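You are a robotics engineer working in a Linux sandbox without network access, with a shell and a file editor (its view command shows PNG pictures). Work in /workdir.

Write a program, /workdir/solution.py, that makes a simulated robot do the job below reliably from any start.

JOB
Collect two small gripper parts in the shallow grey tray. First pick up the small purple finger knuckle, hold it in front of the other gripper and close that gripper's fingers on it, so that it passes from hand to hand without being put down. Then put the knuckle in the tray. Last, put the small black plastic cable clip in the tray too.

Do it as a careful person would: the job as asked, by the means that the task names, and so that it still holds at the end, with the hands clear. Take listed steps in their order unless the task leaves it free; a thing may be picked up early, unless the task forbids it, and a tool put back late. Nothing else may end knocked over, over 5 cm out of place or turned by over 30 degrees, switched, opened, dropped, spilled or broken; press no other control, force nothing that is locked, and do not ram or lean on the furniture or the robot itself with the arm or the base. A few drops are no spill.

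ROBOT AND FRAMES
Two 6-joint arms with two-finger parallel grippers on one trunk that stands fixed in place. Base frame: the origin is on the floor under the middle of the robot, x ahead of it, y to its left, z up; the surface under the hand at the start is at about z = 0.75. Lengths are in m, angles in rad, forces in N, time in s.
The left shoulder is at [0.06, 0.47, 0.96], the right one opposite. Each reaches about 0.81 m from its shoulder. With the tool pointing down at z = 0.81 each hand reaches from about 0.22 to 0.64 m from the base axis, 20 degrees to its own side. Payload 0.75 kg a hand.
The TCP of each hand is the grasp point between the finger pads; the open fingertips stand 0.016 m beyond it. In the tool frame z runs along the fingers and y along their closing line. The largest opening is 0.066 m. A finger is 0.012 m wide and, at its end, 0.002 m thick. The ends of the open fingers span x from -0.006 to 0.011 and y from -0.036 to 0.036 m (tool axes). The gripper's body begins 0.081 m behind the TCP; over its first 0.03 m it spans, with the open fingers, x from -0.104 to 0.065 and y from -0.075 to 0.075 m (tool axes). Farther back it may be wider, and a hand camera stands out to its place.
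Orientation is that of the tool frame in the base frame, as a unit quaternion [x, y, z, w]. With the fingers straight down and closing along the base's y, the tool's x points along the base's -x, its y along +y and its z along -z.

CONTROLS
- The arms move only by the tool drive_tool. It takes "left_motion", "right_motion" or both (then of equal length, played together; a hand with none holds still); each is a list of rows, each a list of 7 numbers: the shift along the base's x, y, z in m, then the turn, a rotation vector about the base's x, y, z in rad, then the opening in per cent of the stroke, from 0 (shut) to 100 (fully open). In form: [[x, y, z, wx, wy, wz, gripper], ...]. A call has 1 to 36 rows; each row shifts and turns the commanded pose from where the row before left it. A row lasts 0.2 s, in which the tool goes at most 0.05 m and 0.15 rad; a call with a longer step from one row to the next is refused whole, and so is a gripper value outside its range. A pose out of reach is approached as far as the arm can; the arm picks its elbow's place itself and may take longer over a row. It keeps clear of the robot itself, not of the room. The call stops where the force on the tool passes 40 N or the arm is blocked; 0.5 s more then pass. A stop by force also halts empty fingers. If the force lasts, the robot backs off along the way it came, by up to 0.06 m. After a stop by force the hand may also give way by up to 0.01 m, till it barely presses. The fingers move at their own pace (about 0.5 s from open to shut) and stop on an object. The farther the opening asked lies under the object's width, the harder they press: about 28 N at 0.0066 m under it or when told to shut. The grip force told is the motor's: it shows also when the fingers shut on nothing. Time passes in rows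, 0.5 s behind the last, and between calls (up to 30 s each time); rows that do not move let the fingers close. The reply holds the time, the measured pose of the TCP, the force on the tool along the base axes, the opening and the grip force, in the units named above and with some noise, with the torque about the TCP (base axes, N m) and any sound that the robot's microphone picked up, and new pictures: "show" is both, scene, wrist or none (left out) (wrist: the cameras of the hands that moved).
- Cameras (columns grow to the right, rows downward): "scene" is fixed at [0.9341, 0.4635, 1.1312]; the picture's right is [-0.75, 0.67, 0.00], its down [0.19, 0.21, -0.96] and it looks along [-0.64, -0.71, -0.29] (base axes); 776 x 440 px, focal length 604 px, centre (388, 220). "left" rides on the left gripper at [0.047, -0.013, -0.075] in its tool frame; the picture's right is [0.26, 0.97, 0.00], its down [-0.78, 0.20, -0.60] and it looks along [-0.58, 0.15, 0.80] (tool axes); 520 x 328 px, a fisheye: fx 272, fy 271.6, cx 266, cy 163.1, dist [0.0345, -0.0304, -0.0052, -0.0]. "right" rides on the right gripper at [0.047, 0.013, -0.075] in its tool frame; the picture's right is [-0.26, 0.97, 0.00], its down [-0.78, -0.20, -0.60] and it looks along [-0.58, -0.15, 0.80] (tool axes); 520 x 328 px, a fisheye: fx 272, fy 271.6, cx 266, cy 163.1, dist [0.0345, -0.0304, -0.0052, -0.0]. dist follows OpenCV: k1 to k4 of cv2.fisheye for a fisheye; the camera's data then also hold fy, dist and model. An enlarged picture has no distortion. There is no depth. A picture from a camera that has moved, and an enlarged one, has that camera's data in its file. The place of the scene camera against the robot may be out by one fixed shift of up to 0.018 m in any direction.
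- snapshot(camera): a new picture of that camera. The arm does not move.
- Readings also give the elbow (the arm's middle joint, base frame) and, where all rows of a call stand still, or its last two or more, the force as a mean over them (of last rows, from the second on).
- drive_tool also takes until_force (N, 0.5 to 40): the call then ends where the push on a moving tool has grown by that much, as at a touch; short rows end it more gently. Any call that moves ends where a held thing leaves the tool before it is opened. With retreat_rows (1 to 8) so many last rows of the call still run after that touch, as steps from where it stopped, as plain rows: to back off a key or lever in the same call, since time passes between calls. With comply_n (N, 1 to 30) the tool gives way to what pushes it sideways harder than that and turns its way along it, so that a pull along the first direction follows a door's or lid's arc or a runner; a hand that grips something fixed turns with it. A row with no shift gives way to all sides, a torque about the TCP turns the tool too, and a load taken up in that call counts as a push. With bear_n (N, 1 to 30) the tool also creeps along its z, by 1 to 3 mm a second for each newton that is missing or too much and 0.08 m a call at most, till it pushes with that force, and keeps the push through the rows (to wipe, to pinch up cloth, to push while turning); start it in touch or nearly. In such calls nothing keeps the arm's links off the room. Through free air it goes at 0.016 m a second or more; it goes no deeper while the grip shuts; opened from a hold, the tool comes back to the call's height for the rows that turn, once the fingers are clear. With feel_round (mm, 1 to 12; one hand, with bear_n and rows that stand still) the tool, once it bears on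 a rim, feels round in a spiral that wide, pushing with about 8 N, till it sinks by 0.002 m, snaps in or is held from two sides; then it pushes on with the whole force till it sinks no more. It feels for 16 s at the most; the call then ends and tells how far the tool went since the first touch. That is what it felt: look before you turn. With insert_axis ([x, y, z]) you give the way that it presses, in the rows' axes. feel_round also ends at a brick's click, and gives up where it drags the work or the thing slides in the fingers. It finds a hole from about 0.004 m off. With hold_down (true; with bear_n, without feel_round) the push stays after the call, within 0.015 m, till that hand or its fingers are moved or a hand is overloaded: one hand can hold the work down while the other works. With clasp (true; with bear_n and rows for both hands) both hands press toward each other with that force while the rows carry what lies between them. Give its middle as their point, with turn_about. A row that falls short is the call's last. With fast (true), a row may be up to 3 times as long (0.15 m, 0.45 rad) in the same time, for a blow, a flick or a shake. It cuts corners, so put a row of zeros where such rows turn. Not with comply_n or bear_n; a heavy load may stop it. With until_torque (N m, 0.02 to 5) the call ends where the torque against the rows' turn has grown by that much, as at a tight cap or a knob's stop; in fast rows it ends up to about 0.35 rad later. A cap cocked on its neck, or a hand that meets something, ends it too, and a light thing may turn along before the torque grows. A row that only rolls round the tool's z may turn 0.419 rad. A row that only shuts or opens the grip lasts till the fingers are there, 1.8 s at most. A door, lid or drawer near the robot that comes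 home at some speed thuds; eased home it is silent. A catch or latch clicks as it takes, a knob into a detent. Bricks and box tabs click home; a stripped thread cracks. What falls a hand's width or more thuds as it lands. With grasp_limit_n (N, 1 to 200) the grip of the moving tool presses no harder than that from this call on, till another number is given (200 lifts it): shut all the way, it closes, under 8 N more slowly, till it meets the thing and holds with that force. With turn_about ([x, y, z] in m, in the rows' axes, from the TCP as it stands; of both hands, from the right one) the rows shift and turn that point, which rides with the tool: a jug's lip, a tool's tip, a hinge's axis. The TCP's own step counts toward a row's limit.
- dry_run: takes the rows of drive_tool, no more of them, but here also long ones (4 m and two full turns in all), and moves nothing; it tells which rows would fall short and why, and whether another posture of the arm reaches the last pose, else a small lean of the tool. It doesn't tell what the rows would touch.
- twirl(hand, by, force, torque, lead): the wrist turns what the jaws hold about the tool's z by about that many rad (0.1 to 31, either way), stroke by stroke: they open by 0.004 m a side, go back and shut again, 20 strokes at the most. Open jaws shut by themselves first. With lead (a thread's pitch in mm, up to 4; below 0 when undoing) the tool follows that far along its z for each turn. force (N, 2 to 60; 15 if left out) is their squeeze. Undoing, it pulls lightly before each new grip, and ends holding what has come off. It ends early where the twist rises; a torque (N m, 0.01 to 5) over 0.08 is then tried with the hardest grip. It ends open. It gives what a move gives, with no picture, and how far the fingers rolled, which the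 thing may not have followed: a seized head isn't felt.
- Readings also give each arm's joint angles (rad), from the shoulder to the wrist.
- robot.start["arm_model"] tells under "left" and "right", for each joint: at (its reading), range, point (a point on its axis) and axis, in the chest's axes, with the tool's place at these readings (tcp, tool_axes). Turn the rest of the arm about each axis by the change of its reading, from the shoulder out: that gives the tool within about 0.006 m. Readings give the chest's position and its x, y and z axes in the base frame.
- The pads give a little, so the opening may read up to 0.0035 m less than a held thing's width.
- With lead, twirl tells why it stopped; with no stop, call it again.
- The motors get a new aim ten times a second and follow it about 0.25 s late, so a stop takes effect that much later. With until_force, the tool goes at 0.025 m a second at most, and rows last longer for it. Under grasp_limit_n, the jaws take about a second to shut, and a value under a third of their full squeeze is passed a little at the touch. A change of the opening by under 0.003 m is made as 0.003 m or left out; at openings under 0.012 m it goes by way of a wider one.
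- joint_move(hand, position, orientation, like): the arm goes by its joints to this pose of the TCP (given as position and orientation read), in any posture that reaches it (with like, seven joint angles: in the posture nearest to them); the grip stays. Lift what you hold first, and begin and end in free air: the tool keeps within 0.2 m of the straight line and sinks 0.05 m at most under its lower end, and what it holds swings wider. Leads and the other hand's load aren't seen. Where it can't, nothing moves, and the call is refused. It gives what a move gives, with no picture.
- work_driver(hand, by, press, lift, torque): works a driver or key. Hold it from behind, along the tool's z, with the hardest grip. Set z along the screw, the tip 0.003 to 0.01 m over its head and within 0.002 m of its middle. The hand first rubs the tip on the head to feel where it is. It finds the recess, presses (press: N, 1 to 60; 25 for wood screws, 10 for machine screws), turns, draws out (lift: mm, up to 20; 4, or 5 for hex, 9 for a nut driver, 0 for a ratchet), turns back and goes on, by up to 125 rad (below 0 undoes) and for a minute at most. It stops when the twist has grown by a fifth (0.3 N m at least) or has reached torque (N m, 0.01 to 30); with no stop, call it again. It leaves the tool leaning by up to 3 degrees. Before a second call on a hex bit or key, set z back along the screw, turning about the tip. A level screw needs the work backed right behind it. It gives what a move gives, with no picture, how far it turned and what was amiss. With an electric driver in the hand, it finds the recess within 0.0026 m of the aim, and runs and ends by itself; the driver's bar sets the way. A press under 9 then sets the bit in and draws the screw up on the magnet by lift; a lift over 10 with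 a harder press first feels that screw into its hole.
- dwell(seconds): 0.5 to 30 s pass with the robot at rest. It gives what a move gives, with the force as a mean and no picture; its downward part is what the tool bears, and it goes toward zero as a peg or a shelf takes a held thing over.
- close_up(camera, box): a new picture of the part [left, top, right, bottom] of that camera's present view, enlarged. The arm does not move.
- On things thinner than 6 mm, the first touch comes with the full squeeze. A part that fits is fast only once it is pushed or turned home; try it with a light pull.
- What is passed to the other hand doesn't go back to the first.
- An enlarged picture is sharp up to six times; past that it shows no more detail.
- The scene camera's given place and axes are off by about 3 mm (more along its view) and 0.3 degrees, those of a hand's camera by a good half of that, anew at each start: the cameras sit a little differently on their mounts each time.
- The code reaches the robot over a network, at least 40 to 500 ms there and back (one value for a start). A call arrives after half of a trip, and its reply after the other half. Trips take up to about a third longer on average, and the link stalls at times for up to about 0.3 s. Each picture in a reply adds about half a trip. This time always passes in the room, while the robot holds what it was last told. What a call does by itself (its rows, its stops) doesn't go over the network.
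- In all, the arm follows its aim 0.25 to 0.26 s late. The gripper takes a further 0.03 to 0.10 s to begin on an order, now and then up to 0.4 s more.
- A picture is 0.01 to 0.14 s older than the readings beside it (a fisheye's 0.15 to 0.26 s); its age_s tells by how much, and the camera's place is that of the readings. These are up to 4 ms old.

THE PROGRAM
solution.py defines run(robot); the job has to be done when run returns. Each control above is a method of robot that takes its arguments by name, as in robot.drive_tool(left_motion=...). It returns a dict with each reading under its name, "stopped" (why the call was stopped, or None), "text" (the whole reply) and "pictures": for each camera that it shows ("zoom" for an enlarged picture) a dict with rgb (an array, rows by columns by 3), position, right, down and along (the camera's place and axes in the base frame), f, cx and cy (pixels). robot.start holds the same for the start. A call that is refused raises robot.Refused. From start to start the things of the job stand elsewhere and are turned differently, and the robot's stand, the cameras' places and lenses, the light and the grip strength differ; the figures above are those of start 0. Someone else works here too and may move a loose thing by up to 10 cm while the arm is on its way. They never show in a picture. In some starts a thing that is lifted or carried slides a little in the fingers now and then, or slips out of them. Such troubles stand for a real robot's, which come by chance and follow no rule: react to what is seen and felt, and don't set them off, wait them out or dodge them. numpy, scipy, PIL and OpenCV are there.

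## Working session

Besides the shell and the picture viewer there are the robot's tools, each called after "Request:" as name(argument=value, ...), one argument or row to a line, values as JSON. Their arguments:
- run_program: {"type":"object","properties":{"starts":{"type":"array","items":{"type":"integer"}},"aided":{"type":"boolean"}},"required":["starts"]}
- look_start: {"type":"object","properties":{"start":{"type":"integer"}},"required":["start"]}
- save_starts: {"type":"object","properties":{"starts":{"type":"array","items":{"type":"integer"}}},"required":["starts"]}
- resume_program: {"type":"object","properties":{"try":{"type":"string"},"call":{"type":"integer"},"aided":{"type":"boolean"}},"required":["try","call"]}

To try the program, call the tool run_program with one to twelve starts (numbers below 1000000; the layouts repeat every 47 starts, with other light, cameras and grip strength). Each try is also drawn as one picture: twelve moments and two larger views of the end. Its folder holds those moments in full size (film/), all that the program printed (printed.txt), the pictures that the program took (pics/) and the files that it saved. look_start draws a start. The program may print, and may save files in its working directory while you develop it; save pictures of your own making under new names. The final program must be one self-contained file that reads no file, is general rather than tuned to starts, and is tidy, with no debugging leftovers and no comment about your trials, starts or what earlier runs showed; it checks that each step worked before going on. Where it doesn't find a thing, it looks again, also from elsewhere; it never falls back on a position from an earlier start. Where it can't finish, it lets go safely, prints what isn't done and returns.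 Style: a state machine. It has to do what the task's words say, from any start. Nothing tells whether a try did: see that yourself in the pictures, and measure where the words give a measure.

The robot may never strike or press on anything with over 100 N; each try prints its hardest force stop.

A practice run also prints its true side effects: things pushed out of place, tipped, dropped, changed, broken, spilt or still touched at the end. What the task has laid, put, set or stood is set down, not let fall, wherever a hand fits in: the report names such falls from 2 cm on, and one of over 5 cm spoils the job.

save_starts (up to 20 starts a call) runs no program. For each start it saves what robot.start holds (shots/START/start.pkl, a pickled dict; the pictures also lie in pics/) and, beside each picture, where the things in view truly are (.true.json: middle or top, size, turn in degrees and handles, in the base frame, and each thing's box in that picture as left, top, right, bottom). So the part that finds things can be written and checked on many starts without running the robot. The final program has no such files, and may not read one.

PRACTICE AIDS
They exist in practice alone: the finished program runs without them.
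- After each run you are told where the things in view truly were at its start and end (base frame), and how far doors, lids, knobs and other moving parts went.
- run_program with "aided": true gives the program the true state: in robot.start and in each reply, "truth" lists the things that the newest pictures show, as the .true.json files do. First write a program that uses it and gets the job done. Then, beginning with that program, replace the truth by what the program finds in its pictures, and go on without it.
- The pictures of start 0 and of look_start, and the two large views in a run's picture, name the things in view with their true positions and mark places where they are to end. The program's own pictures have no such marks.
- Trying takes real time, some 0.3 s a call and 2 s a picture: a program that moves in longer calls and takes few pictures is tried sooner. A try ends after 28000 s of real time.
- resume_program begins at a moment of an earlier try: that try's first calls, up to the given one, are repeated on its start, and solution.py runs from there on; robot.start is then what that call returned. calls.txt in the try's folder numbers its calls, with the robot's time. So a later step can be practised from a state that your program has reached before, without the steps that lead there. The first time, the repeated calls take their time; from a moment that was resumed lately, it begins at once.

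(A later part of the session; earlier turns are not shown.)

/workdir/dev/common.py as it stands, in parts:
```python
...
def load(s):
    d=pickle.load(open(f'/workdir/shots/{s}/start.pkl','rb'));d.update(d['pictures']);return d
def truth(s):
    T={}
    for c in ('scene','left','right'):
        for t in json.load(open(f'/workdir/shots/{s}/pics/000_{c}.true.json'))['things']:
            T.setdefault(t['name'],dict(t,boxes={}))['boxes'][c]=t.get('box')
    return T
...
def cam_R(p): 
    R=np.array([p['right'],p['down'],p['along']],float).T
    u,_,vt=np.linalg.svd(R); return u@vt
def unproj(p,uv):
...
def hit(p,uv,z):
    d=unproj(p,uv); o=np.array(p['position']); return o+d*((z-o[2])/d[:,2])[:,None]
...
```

View /workdir/view/z.png

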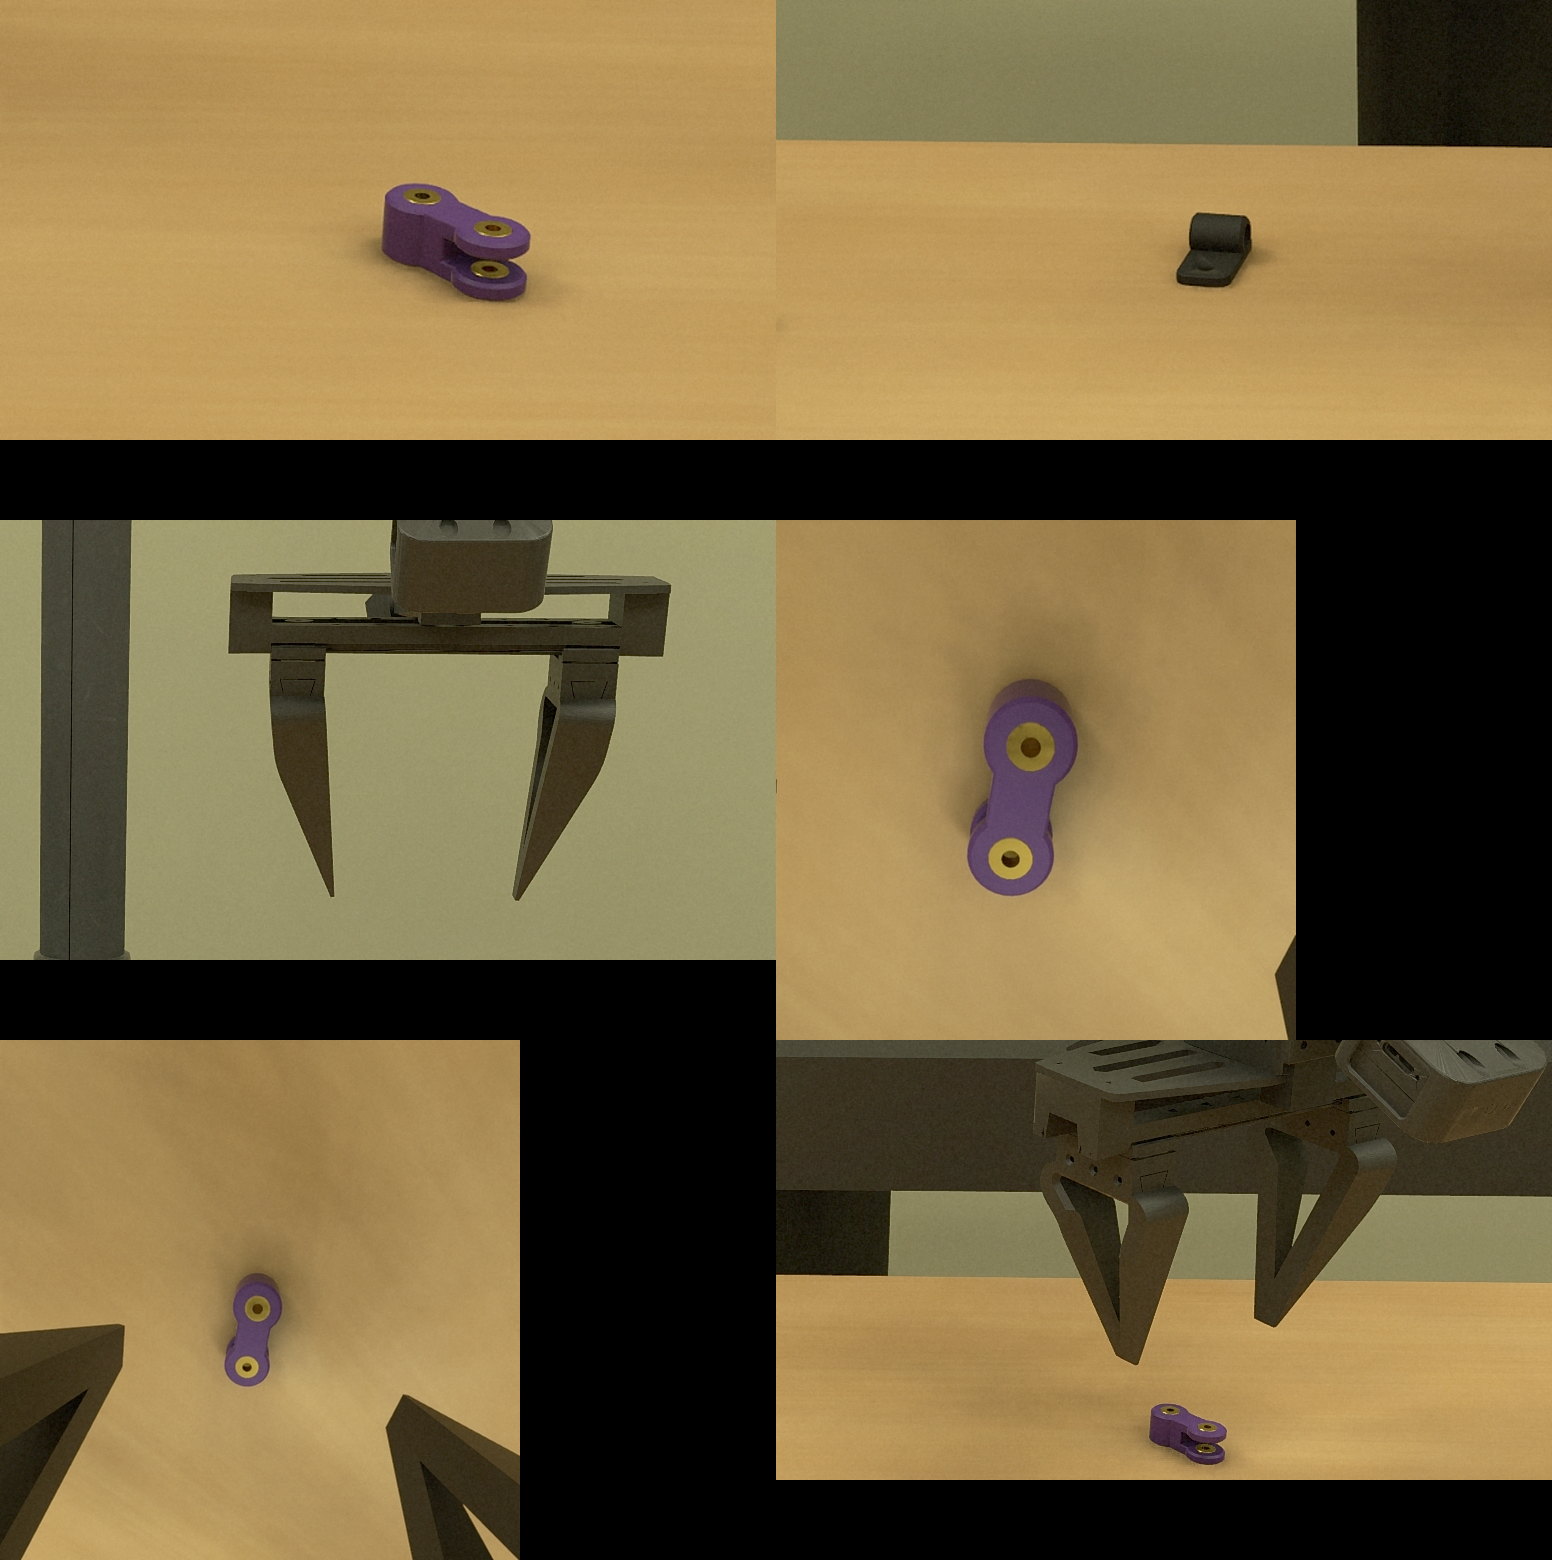

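View /workdir/view/w.png

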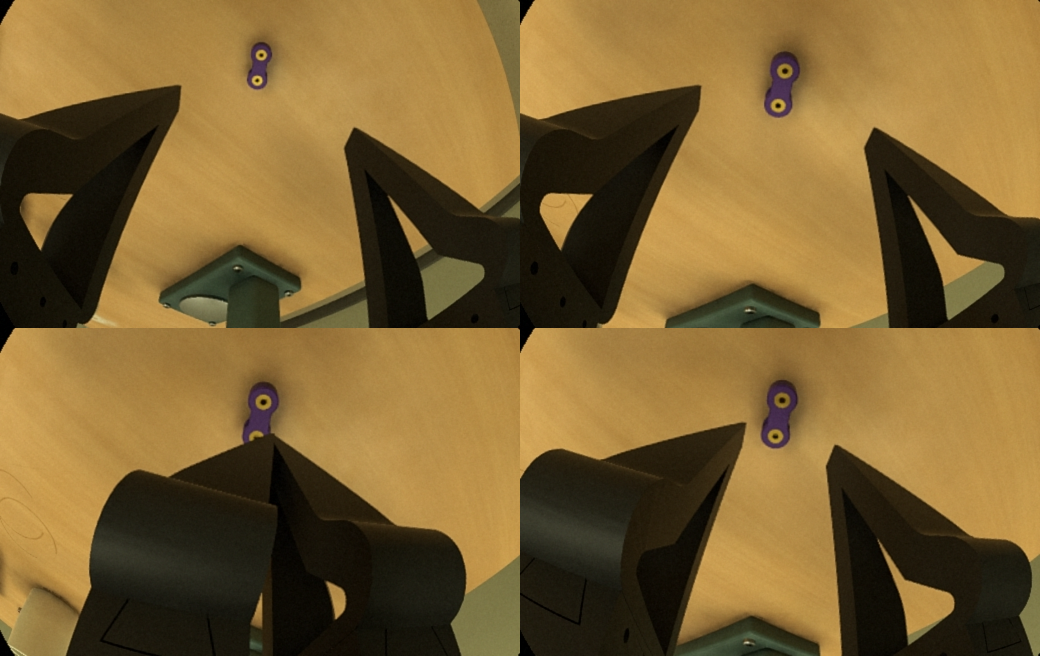

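```bash
cd /workdir/dev; python3 - <<'E'
from common import *
from scipy.spatial.transform import Rotation as Rot
np.set_printoptions(precision=4,suppress=True,linewidth=200)
log=pickle.load(open('/workdir/runs/004_start1/log.pkl','rb'))
st=log[0][1]
def fk(m,q,full=False):
    R=np.eye(3);t=np.zeros(3);pts=[];axs=[]
    for i in range(7):
        a=np.array(m['axis'][i]);p=np.array(m['point'][i])
        pts.append(R@p+t);axs.append(R@a)
        if np.linalg.norm(a)<.5: continue
        Ri=Rot.from_rotvec(a/np.linalg.norm(a)*(q[i]-m['at'][i])).as_matrix()
        t=t+R@(p-Ri@p);R=R@Ri
    out=R@m['tcp']+t,R@np.array(m['tool_axes']).T
    return out+(np.array(pts),np.array(axs)) if full else out
for s in (0,1,2,7):
  for h in ('left','right'):
    m=load(s)['arm_model'][h]
    p,R,pts,axs=fk(m,np.zeros(7),True)
    print(s,h,'tcp',p,'R',R.ravel()); 
    if s<2: print(np.c_[pts,axs])
m=st['arm_model']['left']
for t,r in log[::3]:
    if 'left_position' in r:
        p,R=fk(m,r['left_joint angles'])
        print(t,(p+r['chest position']-r['left_position'])*1000,np.degrees(Rot.from_matrix(R@Rot.from_quat(r['left_orientation']).as_matrix().T).as_rotvec()))
print(log[4][1])
for s in range(4):
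  d=load(s)
  for h in ('left','right'):
    R=Rot.from_quat(d[h+'_orientation']).as_matrix(); print(h,R.T@(d[h]['position']-d[h+'_position']),(R.T@cam_R(d[h])).T.ravel())
E
```

```text
0 left tcp [0.1195 0.47   0.7998] R [ 1.      0.0011 -0.0007 -0.0011  1.      0.      0.0008 -0.      1.    ]
[[ 0.06    0.47   -0.048   0.      0.     -1.    ]
 [ 0.06    0.47   -0.      0.0001  1.      0.    ]
 [ 0.06    0.47    0.      0.      0.      0.    ]
 [ 0.1196  0.47    0.3     0.0001  1.      0.    ]
 [ 0.1195  0.47    0.4999 -0.     -0.     -1.    ]
 [ 0.1196  0.47    0.6     0.0002  1.     -0.    ]
 [ 0.1196  0.47    0.7047 -0.0001 -0.     -1.    ]]
0 right tcp [ 0.1194 -0.47    0.7997] R [ 1.     -0.0008 -0.0009  0.0008  1.     -0.      0.0009  0.      1.    ]
[[ 0.06   -0.47   -0.0481  0.      0.      1.    ]
 [ 0.06   -0.47    0.      0.      1.      0.    ]
 [ 0.06   -0.47    0.      0.      0.      0.    ]
 [ 0.1195 -0.47    0.3     0.      1.      0.    ]
 [ 0.1195 -0.47    0.5     0.     -0.      1.    ]
 [ 0.1195 -0.47    0.6    -0.      1.      0.    ]
 [ 0.1195 -0.47    0.7047 -0.0001  0.      1.    ]]
1 left tcp [0.1195 0.4699 0.7997] R [ 1.      0.0006 -0.0008 -0.0006  1.     -0.      0.0008  0.0001  1.    ]
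[[ 0.06    0.47   -0.048   0.      0.     -1.    ]
 [ 0.06    0.47   -0.     -0.      1.      0.    ]
 [ 0.06    0.47   -0.      0.      0.      0.    ]
 [ 0.1195  0.47    0.3    -0.      1.      0.    ]
 [ 0.1195  0.47    0.5    -0.      0.     -1.    ]
 [ 0.1195  0.4699  0.6    -0.0001  1.      0.    ]
 [ 0.1195  0.47    0.7047  0.      0.     -1.    ]]
1 right tcp [ 0.1195 -0.47    0.7998] R [ 1.     -0.0008 -0.0008  0.0007  1.      0.0001  0.0008 -0.0001  1.    ]
[[ 0.06   -0.47   -0.0481  0.      0.      1.    ]
 [ 0.06   -0.47   -0.     -0.      1.      0.    ]
 [ 0.06   -0.47   -0.      0.      0.      0.    ]
 [ 0.1195 -0.4701  0.3    -0.      1.     -0.    ]
 [ 0.1196 -0.47    0.5     0.     -0.      1.    ]
 [ 0.1195 -0.4701  0.6    -0.      1.     -0.    ]
 [ 0.1196 -0.47    0.7048  0.      0.0001  1.    ]]
2 left tcp [0.1196 0.47   0.7998] R [ 1.      0.0009 -0.0007 -0.0009  1.     -0.      0.0007  0.      1.    ]
2 right tcp [ 0.1194 -0.4699  0.7999] R [ 1.     -0.0008 -0.0008  0.0008  1.     -0.      0.0008  0.0001  1.    ]
7 left tcp [0.1193 0.47   0.7997] R [ 1.      0.0009 -0.001  -0.0009  1.      0.      0.001  -0.      1.    ]
7 right tcp [ 0.1194 -0.47    0.7998] R [ 1.     -0.0009 -0.0008  0.0008  1.      0.      0.0008 -0.      1.    ]
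start [-0.1917 -0.2126  0.327 ] [-0.0404  0.0578 -0.0036]
still [ 0.1384 -0.448   0.5143] [-0.0957 -0.0869 -0.0261]
x+2 [ 0.0003  0.3352 -0.3329] [0.0283 0.0177 0.116 ]
x-2 [-0.2089  0.0358 -0.0469] [0.029  0.0177 0.0088]
z+2 [ 0.315  -0.2619  0.321 ] [-0.0397 -0.0336 -0.1069]
z-2 [ 0.165  -0.1169  0.001 ] [ 0.0768  0.0362 -0.1069]
{'stopped': None, 'text': "time_s: 3.0\nleft_position: [0.4058, 0.1633, 0.8621]\nleft_orientation: [-0.306, 0.952, 0.001, 0.002]\nleft_ft_force: [3.4, -2.6, 5.9]\nleft_wrist_torque: [0.13, 0.33, 0.01]\nleft_gripper_width: 0.066\nleft_finger_force: 0.0\nleft_joint angles: [0.728, 0.49, 0.0, 1.545, -0.003, 1.105, 1.351]\nleft_elbow: [0.2049, 0.3411, 1.1962]\nright_position: [0.3117, -0.1684, 1.0591]\nright_orientation: [0.0, 1.0, -0.004, -0.004]\nright_ft_force: [-1.3, 0.0, 0.0]\nright_wrist_torque: [-0.03, -0.05, -0.01]\nright_gripper_width: 0.066\nright_finger_force: 0.0\nright_joint angles: [0.874, 0.122, 0.0, 1.422, 0.003, 1.609, 0.874]\nright_elbow: [0.1211, -0.397, 1.251]\nleft joints allow a turn about the tool's z of: [4.363, -1.571]\nchest position: [0.0, 0.0001, 0.9601]\nchest axes: [[1.0, 0.0, 0.0], [0.0, 1.0, 0.0], [0.0, 0.0, 1.0]]", 'time_s': 3.0, 'left_position': [0.4058, 0.1633, 0.8621], 'left_orientation': [-0.306, 0.952, 0.001, 0.002], 'left_ft_force': [3.4, -2.6, 5.9], 'left_wrist_torque': [0.13, 0.33, 0.01], 'left_gripper_width': 0.066, 'left_finger_force': 0.0, 'left_joint angles': [0.728, 0.49, 0.0, 1.545, -0.003, 1.105, 1.351], 'left_elbow': [0.2049, 0.3411, 1.1962], 'right_position': [0.3117, -0.1684, 1.0591], 'right_orientation': [0.0, 1.0, -0.004, -0.004], 'right_ft_force': [-1.3, 0.0, 0.0], 'right_wrist_torque': [-0.03, -0.05, -0.01], 'right_gripper_width': 0.066, 'right_finger_force': 0.0, 'right_joint angles': [0.874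, 0.122, 0.0, 1.422, 0.003, 1.609, 0.874], 'right_elbow': [0.1211, -0.397, 1.251], "left joints allow a turn about the tool's z of": [4.363, -1.571], 'chest position': [0.0, 0.0001, 0.9601], 'chest axes': [[1.0, 0.0, 0.0], [0.0, 1.0, 0.0], [0.0, 0.0, 1.0]], 'truth': [{'name': 'small purple finger knuckle', 'centre': [0.407, 0.164, 0.756], 'size': [0.032, 0.014, 0.012], 'yaw': -144.0, 'tilt': 0, 'foot_top_z': [0.75, 0.762]}, {'name': 'parts tray', 'centre': [0.622, -0.107, 0.76], 'size': [0.15, 0.1, 0.02], 'yaw': 6.0, 'tilt': 0, 'foot_top_z': [0.75, 0.77]}, {'name': 'black cable clip', 'centre': [0.305, -0.097, 0.755], 'size': [0.026, 0.012, 0.009], 'yaw': 172.0, 'tilt': 0, 'foot_top_z': [0.75, 0.759]}, {'name': 'large stepper motor shaft', 'centre': [0.296, -0.283, 0.809], 'moves': 'turns', 'axis': [0.0, 0.0, 1.0], 'pivot': [0.296, -0.283, 0.801], 'now': 0.0, 'shut_open': [0.0, 360.0]}, {'name': 'large stepper motor', 'centre': [0.295, -0.279, 0.775], 'size': [0.066, 0.057, 0.051], 'yaw': 110.0, 'tilt': 0, 'foot_top_z': [0.75, 0.801]}, {'name': 'brown prototype board', 'centre': [0.35, -0.212, 0.752], 'size': [0.034, 0.04, 0.004], 'yaw': 59.0, 'tilt': 0, 'foot_top_z': [0.75, 0.754]}, {'name': 'yellow motor strap', 'centre': [0.348, -0.288, 0.752], 'size': [0.094, 0.018, 0.004], 'yaw': 63.0, 'tilt': 0, 'foot_top_z': [0.75, 0.754]}, {'name': 'press ram', 'centre': [0.69, 0.34, 0.903], 'moves': 'slides', 'axis': [0.0, 0.0, -1.0], 'now': 0.0, 'shut_open': [0.0, 0.034]}, {'name': 'mug', 'centre': [0.77, 0.16, 0.797], 'size': [0.116, 0.078, 0.095], 'yaw': 60.0, 'tilt': 0, 'foot_top_z': [0.75, 0.845], 'handles': [[0.797, 0.206, 0.805]]}, {'name': 'boom signal wire', 'centre': [0.535, -0.483, 0.98], 'corners': [[0.514, -0.506, 0.995], [0.526, -0.542, 0.979], [0.584, -0.444, 0.964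], [0.584, -0.444, 0.964]], 'top_z': 0.995}, {'name': 'boom servo wire', 'centre': [0.547, -0.488, 0.966], 'corners': [[0.527, -0.544, 0.976], [0.527, -0.544, 0.976], [0.586, -0.445, 0.962], [0.586, -0.445, 0.962]], 'top_z': 0.987}, {'name': 'camera head', 'centre': [0.643, -0.414, 1.034], 'moves': 'turns', 'axis': [-0.77, 0.63, 0.0], 'pivot': [0.631, -0.441, 1.06], 'now': 0.0, 'shut_open': [0.0, 40.0]}, {'name': 'lens focus ring', 'centre': [0.672, -0.377, 1.041], 'handles': [[0.672, -0.377, 1.041]], 'moves': 'turns', 'axis': [0.62, 0.75, -0.24], 'pivot': [0.663, -0.388, 1.045], 'now': 0.0, 'shut_open': [0.0, 120.0]}, {'name': 'boom video cable', 'centre': [0.581, -0.494, 0.98], 'corners': [[0.532, -0.546, 0.971], [0.532, -0.546, 0.971], [0.594, -0.44, 1.036], [0.594, -0.44, 1.036]], 'top_z': 1.036}, {'name': 'boom forearm', 'centre': [0.517, -0.558, 1.056], 'moves': 'turns', 'axis': [-0.77, 0.63, 0.0], 'pivot': [0.498, -0.587, 1.056], 'now': 0.0, 'shut_open': [0.0, 25.0]}], 'pictures': {'scene': {'position': array([ 1.1874, -0.0023,  1.1107]), 'right': array([-0.0336,  0.9994,  0.    ]), 'down': array([ 0.3072,  0.0103, -0.9516]), 'along': array([-0.951 , -0.032 , -0.3074]), 'f': 597.6, 'cx': 388.0, 'cy': 220.0, 'age_s': 0.093, 'rgb': array([[[206, 204, 137],
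        [204, 202, 136],
        [208, 204, 138],
        ...,
        [167, 162, 102],
        [167, 161, 101],
        [169, 160, 103]],

       [[207, 204, 138],
        [205, 202, 137],
        [205, 201, 137],
        ...,
        [168, 163, 102],
        [166, 160, 101],
        [166, 159, 100]],

       [[202, 199, 133],
        [204, 200, 134],
        [202, 199, 133],
        ...,
        [167, 163, 102],
        [165, 158,  99],
        [164, 154,  95]],

       ...,

       [[200, 153,  78],
        [202, 154,  78],
        [203, 156,  78],
        ...,
        [ 61,  77,  54],
        [ 64,  81,  58],
        [ 63,  80,  55]],

       [[201, 155,  79],
        [202, 155,  78],
        [203, 157,  78],
        ...,
        [ 61,  77,  54],
        [ 65,  81,  58],
        [ 63,  78,  56]],

       [[202, 156,  81],
        [199, 153,  77],
        [200, 153,  77],
        ...,
        [ 68,  85,  60],
        [ 70,  86,  62],
        [ 66,  78,  56]]], shape=(440, 776, 3), dtype=uint8)}, 'left': {'position': array([0.3749, 0.1252, 0.9384]), 'right': array([-0.7719,  0.6357, -0.0019]), 'down': array([0.5078, 0.6184, 0.5997]), 'along': array([ 0.3825,  0.4619, -0.8002]), 'f': 272.0, 'cx': 266.0, 'cy': 163.1, 'fy': 271.6, 'dist': array([ 0.0345, -0.0304, -0.0052, -0.    ]), 'model': 'fisheye', 'age_s': 0.169, 'rgb': array([[[  0,   0,   0],
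        [  0,   0,   1],
        [  4,   2,   4],
        ...,
        [128, 115,  72],
        [ 66,  56,  23],
        [ 11,   3,   0]],

       [[  0,   0,   0],
        [  1,   1,   2],
        [  2,   0,   2],
        ...,
        [132, 119,  73],
        [122, 111,  71],
        [ 62,  53,  20]],

       [[  0,   0,   0],
        [  1,   1,   1],
        [  0,   0,   0],
        ...,
        [130, 117,  71],
        [132, 118,  73],
        [123, 112,  68]],

       ...,

       [[  0,   0,   1],
        [  1,   2,   1],
        [  0,   0,   0],
        ...,
        [ 26,  24,  14],
        [ 21,  21,  14],
        [  8,   8,   0]],

       [[  0,   0,   0],
        [  0,   0,   0],
        [  0,   0,   0],
        ...,
        [ 23,  21,  13],
        [  5,   4,   0],
        [  0,   0,   0]],

       [[  0,   0,   0],
        [  0,   0,   0],
        [  0,   0,   1],
        ...,
        [ 24,  23,  15],
        [  6,   5,   1],
        [  0,   0,   0]]], shape=(328, 520, 3), dtype=uint8)}}}
left [ 0.0475 -0.0123 -0.0763] [ 0.255   0.9669 -0.0003 -0.7764  0.2045 -0.5962 -0.5764  0.1523  0.8029]
right [ 0.0473  0.0124 -0.0753] [-0.2566  0.9665  0.0009 -0.7759 -0.2054 -0.5965 -0.5764 -0.1538  0.8026]
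left [ 0.0469 -0.0123 -0.0763] [ 0.2574  0.9663  0.001  -0.7762  0.2073 -0.5954 -0.5755  0.1525  0.8034]
right [ 0.047   0.0129 -0.0747] [-0.2552  0.9669  0.0025 -0.7753 -0.2031 -0.598  -0.5777 -0.1546  0.8015]
left [ 0.0472 -0.0122 -0.0759] [ 0.2566  0.9665 -0.0004 -0.7755  0.2057 -0.5968 -0.5768  0.1535  0.8024]
right [ 0.0472  0.0127 -0.0751] [-0.2563  0.9666  0.0011 -0.7765 -0.2052 -0.5958 -0.5756 -0.1535  0.8032]
left [ 0.0473 -0.0122 -0.076 ] [ 0.2553  0.9668  0.0016 -0.7752  0.2057 -0.5972 -0.5778  0.1513  0.8021]
right [ 0.0472  0.0123 -0.0749] [-0.2567  0.9665  0.0012 -0.7751 -0.2051 -0.5977 -0.5774 -0.1544  0.8018]
```

```bash
cd /workdir/dev; python3 - <<'E'
from common import *
np.set_printoptions(precision=3,suppress=True)
def tri(obs):
    A=0;b=0
    for s,uv in obs:
        p=load(s)['scene'];d=unproj(p,uv)[0];M=np.eye(3)-np.outer(d,d);A=A+M;b=b+M@p['position']
    return np.linalg.solve(A,b)
print('slab top',tri([(0,(324,180)),(1,(77,193)),(2,(74,166))]),'bottom',tri([(0,(325,209)),(1,(80,225)),(2,(78,199))]))
print('slab top L',tri([(2,(760,184)),(3,(707,199)),(5,(565,158)),(8,(603,185))]))
print('table corner',hit(load(5)['scene'],(557,208),.75),hit(load(9)['scene'],(602,177),.75),hit(load(3)['scene'],(721,272),.75))
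for s in range(47):
    T=truth(s); m=np.array(T['large stepper motor']['centre'])
    print(s,'shift',(m-[.295,-.229,.775])[:2],end=' ')
    for n in ('small purple finger knuckle','black cable clip','parts tray'):
        c=np.array(T[n]['centre']); print('| L %.2f R %.2f mot %.2f'%(np.hypot(c[0]-.06,c[1]-.47),np.hypot(c[0]-.06,c[1]+.47),np.hypot(*(c-m)[:2])),end=' ')
    print()
E
cat > base0.py <<'E'
import numpy as np, pickle
from scipy.spatial.transform import Rotation as Rot
UPPER, BEND, FORE, HAND = float(np.hypot(0.0595, 0.3)), float(np.arctan2(0.0595, 0.3)), 0.3, 0.1998
SH={'left':np.array([.06,.47,.96]),'right':np.array([.06,-.47,.96])}
def rz(a): c,s=np.cos(a),np.sin(a); return np.array([[c,-s,0],[s,c,0],[0,0,1.]])
def ry(a): c,s=np.cos(a),np.sin(a); return np.array([[c,0,s],[0,1.,0],[-s,0,c]])
def rx(a): c,s=np.cos(a),np.sin(a); return np.array([[1.,0,0],[0,c,-s],[0,s,c]])
def fk(h,q):
    A=rz(q[0]); F=A@ry(q[1]+q[2]); R=F@rz(q[3])@ry(q[4])@rz(q[5])
    return SH[h]+UPPER*(A@ry(q[1]+BEND))[:,2]+FORE*F[:,2]+HAND*R[:,2],R
def ik(h,p,R):
    w=p-HAND*R[:,2]-SH[h]; d=np.linalg.norm(w)
    c=(d*d-UPPER**2-FORE**2)/(2*UPPER*FORE)
    if abs(c)>1: return None
    e=np.arccos(c); a=np.arctan2(w[1],w[0])
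    up=np.arctan2(np.hypot(w[0],w[1]),w[2])-np.arctan2(FORE*np.sin(e),UPPER+FORE*np.cos(e))
    M=(rz(a)@ry(up+e)).T@R
    return np.array([a,up-BEND,e+BEND,np.arctan2(M[1,2],M[0,2]),np.arccos(np.clip(M[2,2],-1,1)),np.arctan2(M[2,1],-M[2,0])])
def pose(r,h): return np.array(r[h+'_position']),Rot.from_quat(r[h+'_orientation']).as_matrix()
def joints(r,h):
    q=np.delete(np.array(r[h+'_joint angles']),2)
    if h=='left': q[[0,3,5]]*=-1
    return q
DOWN=np.diag([-1.,1,-1])
class Rig:
    def __init__(s,robot):
        s.robot=robot; s.r=robot.start; s.q={h:ik(h,*pose(s.r,h)) for h in SH}; s.g={h:100 for h in SH}; s.log=[]
    def go(s,tag='',hold=0,step=0.03,**qs):
        kw={k:qs.pop(k) for k in list(qs) if k not in SH}
        n=1
        for h,q in qs.items():
            n=max(n,int(np.ceil(np.abs(q-s.q[h]).sum()/0.14)),int(np.ceil(np.linalg.norm(fk(h,q)[0]-fk(h,s.q[h])[0])/step)))
        ms={}
        for h,q in qs.items():
            P=[fk(h,s.q[h]+(q-s.q[h])*i/n) for i in range(n+1)]
            ms[h+'_motion']=[[*map(float,b[0]-a[0]),*map(float,Rot.from_matrix(b[1]@a[1].T).as_rotvec()),s.g[h]] for a,b in zip(P,P[1:])]+[[0]*6+[s.g[h]]]*hold
            s.q[h]=q.copy()
        for i in range(0,n+hold,36):
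            s.r=s.robot.drive_tool(**{k:v[i:i+36] for k,v in ms.items()},**kw)
            if s.r['stopped']: print('STOP',tag,s.r['stopped'])
        s.log.append((tag,dict(s.q),s.r)); return s.r
    def zoom(s,tag,cam,box):
        r=s.robot.close_up(camera=cam,box=[int(x) for x in box]); s.log.append((tag,dict(s.q),r)); return r
    def dump(s): pickle.dump([('start',None,s.robot.start)]+s.log,open('log.pkl','wb'))
E
cat base0.py - > ../solution.py <<'E'
def run(robot):
    g=Rig(robot); rng=np.random.default_rng(0)
    mir=np.array([-1,1,1,-1,1,-1])
    for ip,(p,R) in enumerate([([.3,.2,.86],DOWN),([.42,.15,.85],DOWN),([.47,.13,.86],rz(-.7)@ry(-.6)@DOWN),([.38,.12,.92],rz(-1.2)@ry(-1.5)@DOWN@rz(1.3))]):
        q0=ik('left',np.array(p),R); print(q0)
        g.go(f'big{ip}',left=q0,right=q0*mir)
        g.go(f'still{ip}',left=q0,right=q0*mir,hold=4)
        for i in range(10):
            q=q0+rng.choice([-1,1],6)*np.array([.02,.02,.03,.05,.05,.05])*rng.uniform(.5,1,6)
            g.go(f'rand{ip}',left=q,right=q*mir)
            if i%3==0: g.go(f'still{ip}',left=q,right=q*mir,hold=4)
        for i in range(20):
            if i%5==0: d=rng.choice([-1,1],6)*np.array([.003,.004,.006,.008,.008,.008])
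            q=q+d
            g.go(f'small{ip}',left=q,right=q*mir)
    g.dump()
E
```

```text
slab top [ 0.183 -0.59   0.832] bottom [ 0.176 -0.6    0.766]
slab top L [0.187 0.587 0.831]
table corner [[0.258 0.502 0.75 ]] [[0.248 0.576 0.75 ]] [[0.309 0.553 0.75 ]]
0 shift [0. 0.] | L 0.57 R 0.61 mot 0.28 | L 0.68 R 0.54 mot 0.20 | L 0.77 R 0.67 mot 0.34 
1 shift [ 0.   -0.05] | L 0.46 R 0.72 mot 0.46 | L 0.62 R 0.45 mot 0.18 | L 0.81 R 0.67 mot 0.37 
2 shift [0. 0.] | L 0.40 R 0.64 mot 0.36 | L 0.53 R 0.58 mot 0.27 | L 0.80 R 0.65 mot 0.34 
3 shift [0.05 0.05] | L 0.55 R 0.73 mot 0.33 | L 0.53 R 0.52 mot 0.18 | L 0.70 R 0.66 mot 0.25 
4 shift [0.05 0.  ] | L 0.63 R 0.54 mot 0.19 | L 0.66 R 0.44 mot 0.10 | L 0.88 R 0.58 mot 0.24 
5 shift [0. 0.] | L 0.61 R 0.72 mot 0.39 | L 0.58 R 0.60 mot 0.27 | L 0.73 R 0.62 mot 0.29 
6 shift [0. 0.] | L 0.48 R 0.61 mot 0.31 | L 0.58 R 0.48 mot 0.17 | L 0.69 R 0.64 mot 0.30 
7 shift [0. 0.] | L 0.43 R 0.62 mot 0.34 | L 0.63 R 0.42 mot 0.12 | L 0.81 R 0.53 mot 0.22 
8 shift [0.   0.05] | L 0.57 R 0.60 mot 0.23 | L 0.58 R 0.45 mot 0.11 | L 0.77 R 0.57 mot 0.23 
9 shift [0.   0.05] | L 0.40 R 0.67 mot 0.33 | L 0.49 R 0.54 mot 0.21 | L 0.62 R 0.74 mot 0.37 
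10 shift [0.   0.05] | L 0.57 R 0.71 mot 0.34 | L 0.47 R 0.55 mot 0.23 | L 0.73 R 0.67 mot 0.31 
11 shift [ 0.05 -0.05] | L 0.51 R 0.73 mot 0.44 | L 0.71 R 0.38 mot 0.09 | L 0.82 R 0.70 mot 0.36 
12 shift [ 0.05 -0.05] | L 0.71 R 0.52 mot 0.19 | L 0.59 R 0.50 mot 0.23 | L 0.89 R 0.54 mot 0.21 
13 shift [ 0.05 -0.05] | L 0.64 R 0.53 mot 0.21 | L 0.71 R 0.38 mot 0.09 | L 0.84 R 0.68 mot 0.34 
14 shift [0.05 0.  ] | L 0.56 R 0.74 mot 0.39 | L 0.65 R 0.45 mot 0.11 | L 0.76 R 0.70 mot 0.33 
15 shift [ 0.   -0.05] | L 0.49 R 0.54 mot 0.31 | L 0.57 R 0.49 mot 0.24 | L 0.80 R 0.55 mot 0.25 
16 shift [0. 0.] | L 0.44 R 0.67 mot 0.36 | L 0.74 R 0.48 mot 0.15 | L 0.74 R 0.66 mot 0.32 
17 shift [0.   0.05] | L 0.46 R 0.65 mot 0.29 | L 0.61 R 0.57 mot 0.20 | L 0.76 R 0.68 mot 0.33 
18 shift [0. 0.] | L 0.45 R 0.64 mot 0.34 | L 0.51 R 0.51 mot 0.23 | L 0.78 R 0.54 mot 0.22 
19 shift [0.05 0.05] | L 0.63 R 0.74 mot 0.33 | L 0.58 R 0.53 mot 0.15 | L 0.76 R 0.71 mot 0.31 
20 shift [0.   0.05] | L 0.54 R 0.75 mot 0.38 | L 0.71 R 0.47 mot 0.12 | L 0.80 R 0.60 mot 0.27 
21 shift [0. 0.] | L 0.64 R 0.66 mot 0.32 | L 0.58 R 0.47 mot 0.17 | L 0.75 R 0.67 mot 0.34 
22 shift [ 0.05 -0.05] | L 0.70 R 0.54 mot 0.21 | L 0.75 R 0.51 mot 0.17 | L 0.78 R 0.62 mot 0.28 
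23 shift [0. 0.] | L 0.49 R 0.69 mot 0.37 | L 0.72 R 0.53 mot 0.20 | L 0.81 R 0.67 mot 0.35 
24 shift [ 0.   -0.05] | L 0.51 R 0.53 mot 0.29 | L 0.70 R 0.43 mot 0.13 | L 0.68 R 0.62 mot 0.32 
25 shift [ 0.   -0.05] | L 0.53 R 0.51 mot 0.27 | L 0.61 R 0.50 mot 0.22 | L 0.88 R 0.62 mot 0.33 
26 shift [0.   0.05] | L 0.42 R 0.69 mot 0.34 | L 0.73 R 0.47 mot 0.13 | L 0.74 R 0.69 mot 0.34 
27 shift [0.   0.05] | L 0.45 R 0.67 mot 0.31 | L 0.63 R 0.57 mot 0.19 | L 0.79 R 0.54 mot 0.21 
28 shift [ 0.   -0.05] | L 0.47 R 0.56 mot 0.33 | L 0.60 R 0.53 mot 0.25 | L 0.88 R 0.49 mot 0.22 
29 shift [0.   0.05] | L 0.43 R 0.77 mot 0.41 | L 0.59 R 0.44 mot 0.10 | L 0.79 R 0.57 mot 0.24 
30 shift [0.05 0.  ] | L 0.48 R 0.57 mot 0.28 | L 0.57 R 0.57 mot 0.23 | L 0.81 R 0.64 mot 0.28 
31 shift [0. 0.] | L 0.45 R 0.65 mot 0.34 | L 0.64 R 0.42 mot 0.10 | L 0.70 R 0.61 mot 0.28 
32 shift [ 0.   -0.05] | L 0.52 R 0.52 mot 0.28 | L 0.63 R 0.45 mot 0.18 | L 0.79 R 0.54 mot 0.24 
33 shift [ 0.   -0.05] | L 0.57 R 0.49 mot 0.23 | L 0.70 R 0.51 mot 0.21 | L 0.75 R 0.60 mot 0.30 
34 shift [0.   0.05] | L 0.46 R 0.62 mot 0.27 | L 0.52 R 0.54 mot 0.19 | L 0.60 R 0.71 mot 0.33 
35 shift [ 0.   -0.05] | L 0.64 R 0.68 mot 0.38 | L 0.68 R 0.50 mot 0.20 | L 0.80 R 0.66 mot 0.36 
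36 shift [0. 0.] | L 0.47 R 0.58 mot 0.29 | L 0.62 R 0.58 mot 0.25 | L 0.85 R 0.62 mot 0.31 
37 shift [ 0.05 -0.05] | L 0.65 R 0.70 mot 0.37 | L 0.70 R 0.43 mot 0.12 | L 0.76 R 0.62 mot 0.28 
38 shift [ 0.05 -0.05] | L 0.61 R 0.69 mot 0.37 | L 0.64 R 0.45 mot 0.17 | L 0.83 R 0.55 mot 0.21 
39 shift [ 0.05 -0.05] | L 0.56 R 0.50 mot 0.25 | L 0.65 R 0.46 mot 0.17 | L 0.80 R 0.68 mot 0.34 
40 shift [ 0.   -0.05] | L 0.48 R 0.57 mot 0.33 | L 0.58 R 0.51 mot 0.24 | L 0.75 R 0.63 mot 0.33 
41 shift [0.05 0.  ] | L 0.51 R 0.80 mot 0.45 | L 0.74 R 0.55 mot 0.18 | L 0.73 R 0.68 mot 0.31 
42 shift [ 0.05 -0.05] | L 0.65 R 0.49 mot 0.18 | L 0.65 R 0.45 mot 0.17 | L 0.69 R 0.68 mot 0.35 
43 shift [0.05 0.05] | L 0.64 R 0.61 mot 0.20 | L 0.61 R 0.65 mot 0.25 | L 0.87 R 0.64 mot 0.29 
44 shift [0.   0.05] | L 0.51 R 0.75 mot 0.38 | L 0.62 R 0.59 mot 0.21 | L 0.78 R 0.57 mot 0.24 
45 shift [0. 0.] | L 0.59 R 0.71 mot 0.37 | L 0.61 R 0.49 mot 0.16 | L 0.79 R 0.58 mot 0.26 
46 shift [0.   0.05] | L 0.45 R 0.75 mot 0.39 | L 0.55 R 0.48 mot 0.15 | L 0.68 R 0.68 mot 0.31 
```

Request:
run_program(
  starts=[1,2],
)

```text
start 1: the program ran to its end; ended at 164 s after 145 calls; force stops 0; side effects: none; picture: runs/005_start1/film.png
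truly, at the start (base frame, m): small purple finger knuckle middle [0.407, 0.164, 0.756], turned -144.0 degrees; parts tray middle [0.622, -0.107, 0.76], turned 6.0 degrees; black cable clip middle [0.305, -0.097, 0.755], turned 172.0 degrees; large stepper motor shaft middle [0.296, -0.283, 0.809], turned to 0.0 degrees (shut 0.0, open 360.0); large stepper motor middle [0.295, -0.279, 0.775], turned 110.0 degrees; brown prototype board middle [0.35, -0.212, 0.752], turned 59.0 degrees; yellow motor strap middle [0.348, -0.288, 0.752], turned 63.0 degrees; boom signal wire middle [0.535, -0.483, 0.98]; boom servo wire middle [0.547, -0.488, 0.966]; camera head middle [0.643, -0.414, 1.034], turned to 0.0 degrees (shut 0.0, open 40.0); lens focus ring middle [0.672, -0.377, 1.041], turned to 0.0 degrees (shut 0.0, open 120.0); press ram middle [0.69, 0.34, 0.903], slid to 0.0 (shut 0.0, open 0.034); boom video cable middle [0.581, -0.494, 0.98]; boom forearm middle [0.517, -0.558, 1.056], turned to 0.0 degrees (shut 0.0, open 25.0)
truly, at the end (base frame, m): small purple finger knuckle middle [0.407, 0.164, 0.756], turned -144.0 degrees; parts tray middle [0.622, -0.107, 0.76], turned 6.0 degrees; black cable clip middle [0.305, -0.097, 0.755], turned 172.0 degrees; brown prototype board middle [0.35, -0.212, 0.752], turned 59.0 degrees; large stepper motor shaft middle [0.296, -0.283, 0.809], turned to 0.0 degrees (shut 0.0, open 360.0); yellow motor strap middle [0.348, -0.288, 0.752], turned 63.0 degrees; large stepper motor middle [0.295, -0.279, 0.775], turned 110.0 degrees; press lever middle [0.616, 0.38, 1.031], turned to -0.0 degrees (shut 0.0, open 125.0); press ram middle [0.69, 0.34, 0.903], slid to 0.0 (shut 0.0, open 0.034); boom signal wire middle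 [0.535, -0.483, 0.98]; camera head middle [0.643, -0.414, 1.034], turned to 0.0 degrees (shut 0.0, open 40.0); mug middle [0.77, 0.16, 0.797], turned 60.0 degrees; boom turntable middle [0.557, -0.499, 0.852], turned to -0.0 degrees (shut 0.0, open 20.0)
truly, parts that move: large stepper motor shaft turns from 0 (shut) to 360 (open) degrees: 0 at the start, 0 to 0 on the way, 0 at the end; camera head turns from 0 (shut) to 40 (open) degrees: 0 at the start, 0 to 0 on the way, 0 at the end; lens focus ring turns from 0 (shut) to 120 (open) degrees: 0 at the start, 0 to 0 on the way, 0 at the end; press ram slides from 0 (shut) to 34 (open) mm: 0 at the start, 0 to 0 on the way, 0 at the end; boom forearm turns from 0 (shut) to 25 (open) degrees: 0 at the start, 0 to 0 on the way, 0 at the end; boom turntable turns from 0 (shut) to 20 (open) degrees: -0 at the start, -0 to -0 on the way, -0 at the end; boom upper link turns from 0 (shut) to 20 (open) degrees: -0 at the start, -0 to -0 on the way, -0 at the end; press lever turns from 0 (shut) to 125 (open) degrees: -0 at the start, -0 to -0 on the way, -0 at the end
[-0.84415399  0.21382878  2.00356225  0.          0.92420162 -0.84415399]
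[-0.72664234  0.56885626  1.45347629  0.          1.1192601  -0.72664234]
[-0.69027455  0.43765231  1.78335263 -0.01742321  0.32065515  0.02456214]
[-0.58536291  0.42296262  2.30755206 -2.46668617  1.16963168 -2.09458833]

start 2: the program ran to its end; ended at 160 s after 145 calls; force stops 0; side effects: none; picture: runs/005_start2/film.png
truly, at the start (base frame, m): small purple finger knuckle middle [0.275, 0.135, 0.756], turned 97.0 degrees; parts tray middle [0.611, -0.116, 0.76], turned 5.0 degrees; black cable clip middle [0.36, 0.028, 0.755], turned 126.0 degrees; large stepper motor shaft middle [0.296, -0.233, 0.809], turned to 0.0 degrees (shut 0.0, open 360.0); brown prototype board middle [0.35, -0.161, 0.752], turned 59.0 degrees; large stepper motor middle [0.295, -0.229, 0.775], turned 110.0 degrees; yellow motor strap middle [0.348, -0.237, 0.752], turned 63.0 degrees; press ram middle [0.69, 0.39, 0.903], slid to 0.0 (shut 0.0, open 0.034); boom signal wire middle [0.535, -0.433, 0.98]; boom servo wire middle [0.547, -0.438, 0.966]; camera head middle [0.643, -0.364, 1.034], turned to 0.0 degrees (shut 0.0, open 40.0); lens focus ring middle [0.672, -0.327, 1.041], turned to 0.0 degrees (shut 0.0, open 120.0); mug middle [0.77, 0.21, 0.797], turned 60.0 degrees; boom video cable middle [0.581, -0.444, 0.98]; boom forearm middle [0.517, -0.508, 1.056], turned to 0.0 degrees (shut 0.0, open 25.0); boom turntable middle [0.557, -0.449, 0.852], turned to -0.0 degrees (shut 0.0, open 20.0)
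truly, at the end (base frame, m): small purple finger knuckle middle [0.275, 0.135, 0.756], turned 97.0 degrees; parts tray middle [0.611, -0.116, 0.76], turned 5.0 degrees; black cable clip middle [0.36, 0.028, 0.755], turned 126.0 degrees; brown prototype board middle [0.35, -0.161, 0.752], turned 59.0 degrees; large stepper motor shaft middle [0.289, -0.232, 0.809], turned to -0.0 degrees (shut 0.0, open 360.0); yellow motor strap middle [0.348, -0.237, 0.752], turned 63.0 degrees; large stepper motor middle [0.287, -0.228, 0.775], turned 120.0 degrees; boom signal wire middle [0.535, -0.433, 0.98]; boom servo wire middle [0.547, -0.438, 0.966]; boom turntable middle [0.557, -0.449, 0.852], turned to -0.0 degrees (shut 0.0, open 20.0); camera head middle [0.643, -0.364, 1.034], turned to 0.0 degrees (shut 0.0, open 40.0); lens focus ring middle [0.672, -0.327, 1.041], turned to 0.0 degrees (shut 0.0, open 120.0); press lever middle [0.616, 0.43, 1.031], turned to -0.0 degrees (shut 0.0, open 125.0); press ram middle [0.69, 0.39, 0.903], slid to 0.0 (shut 0.0, open 0.034); mug middle [0.77, 0.21, 0.797], turned 60.0 degrees; boom forearm middle [0.517, -0.508, 1.056], turned to 0.0 degrees (shut 0.0, open 25.0)
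truly, parts that move: large stepper motor shaft turns from 0 (shut) to 360 (open) degrees: 0 at the start, 0 to 0 on the way, -0 at the end; press ram slides from 0 (shut) to 34 (open) mm: 0 at the start, 0 to 0 on the way, 0 at the end; camera head turns from 0 (shut) to 40 (open) degrees: 0 at the start, 0 to 0 on the way, 0 at the end; lens focus ring turns from 0 (shut) to 120 (open) degrees: 0 at the start, 0 to 0 on the way, 0 at the end; boom forearm turns from 0 (shut) to 25 (open) degrees: 0 at the start, 0 to 0 on the way, 0 at the end; boom turntable turns from 0 (shut) to 20 (open) degrees: -0 at the start, -0 to -0 on the way, -0 at the end; boom upper link turns from 0 (shut) to 20 (open) degrees: -0 at the start, -0 to -0 on the way, -0 at the end; press lever turns from 0 (shut) to 125 (open) degrees: -0 at the start, -0 to -0 on the way, -0 at the end
[-0.84415399  0.21382878  2.00356225  0.          0.92420162 -0.84415399]
[-0.72664234  0.56885626  1.45347629  0.          1.1192601  -0.72664234]
[-0.69027455  0.43765231  1.78335263 -0.01742321  0.32065515  0.02456214]
[-0.58536291  0.42296262  2.30755206 -2.46668617  1.16963168 -2.09458833]
```

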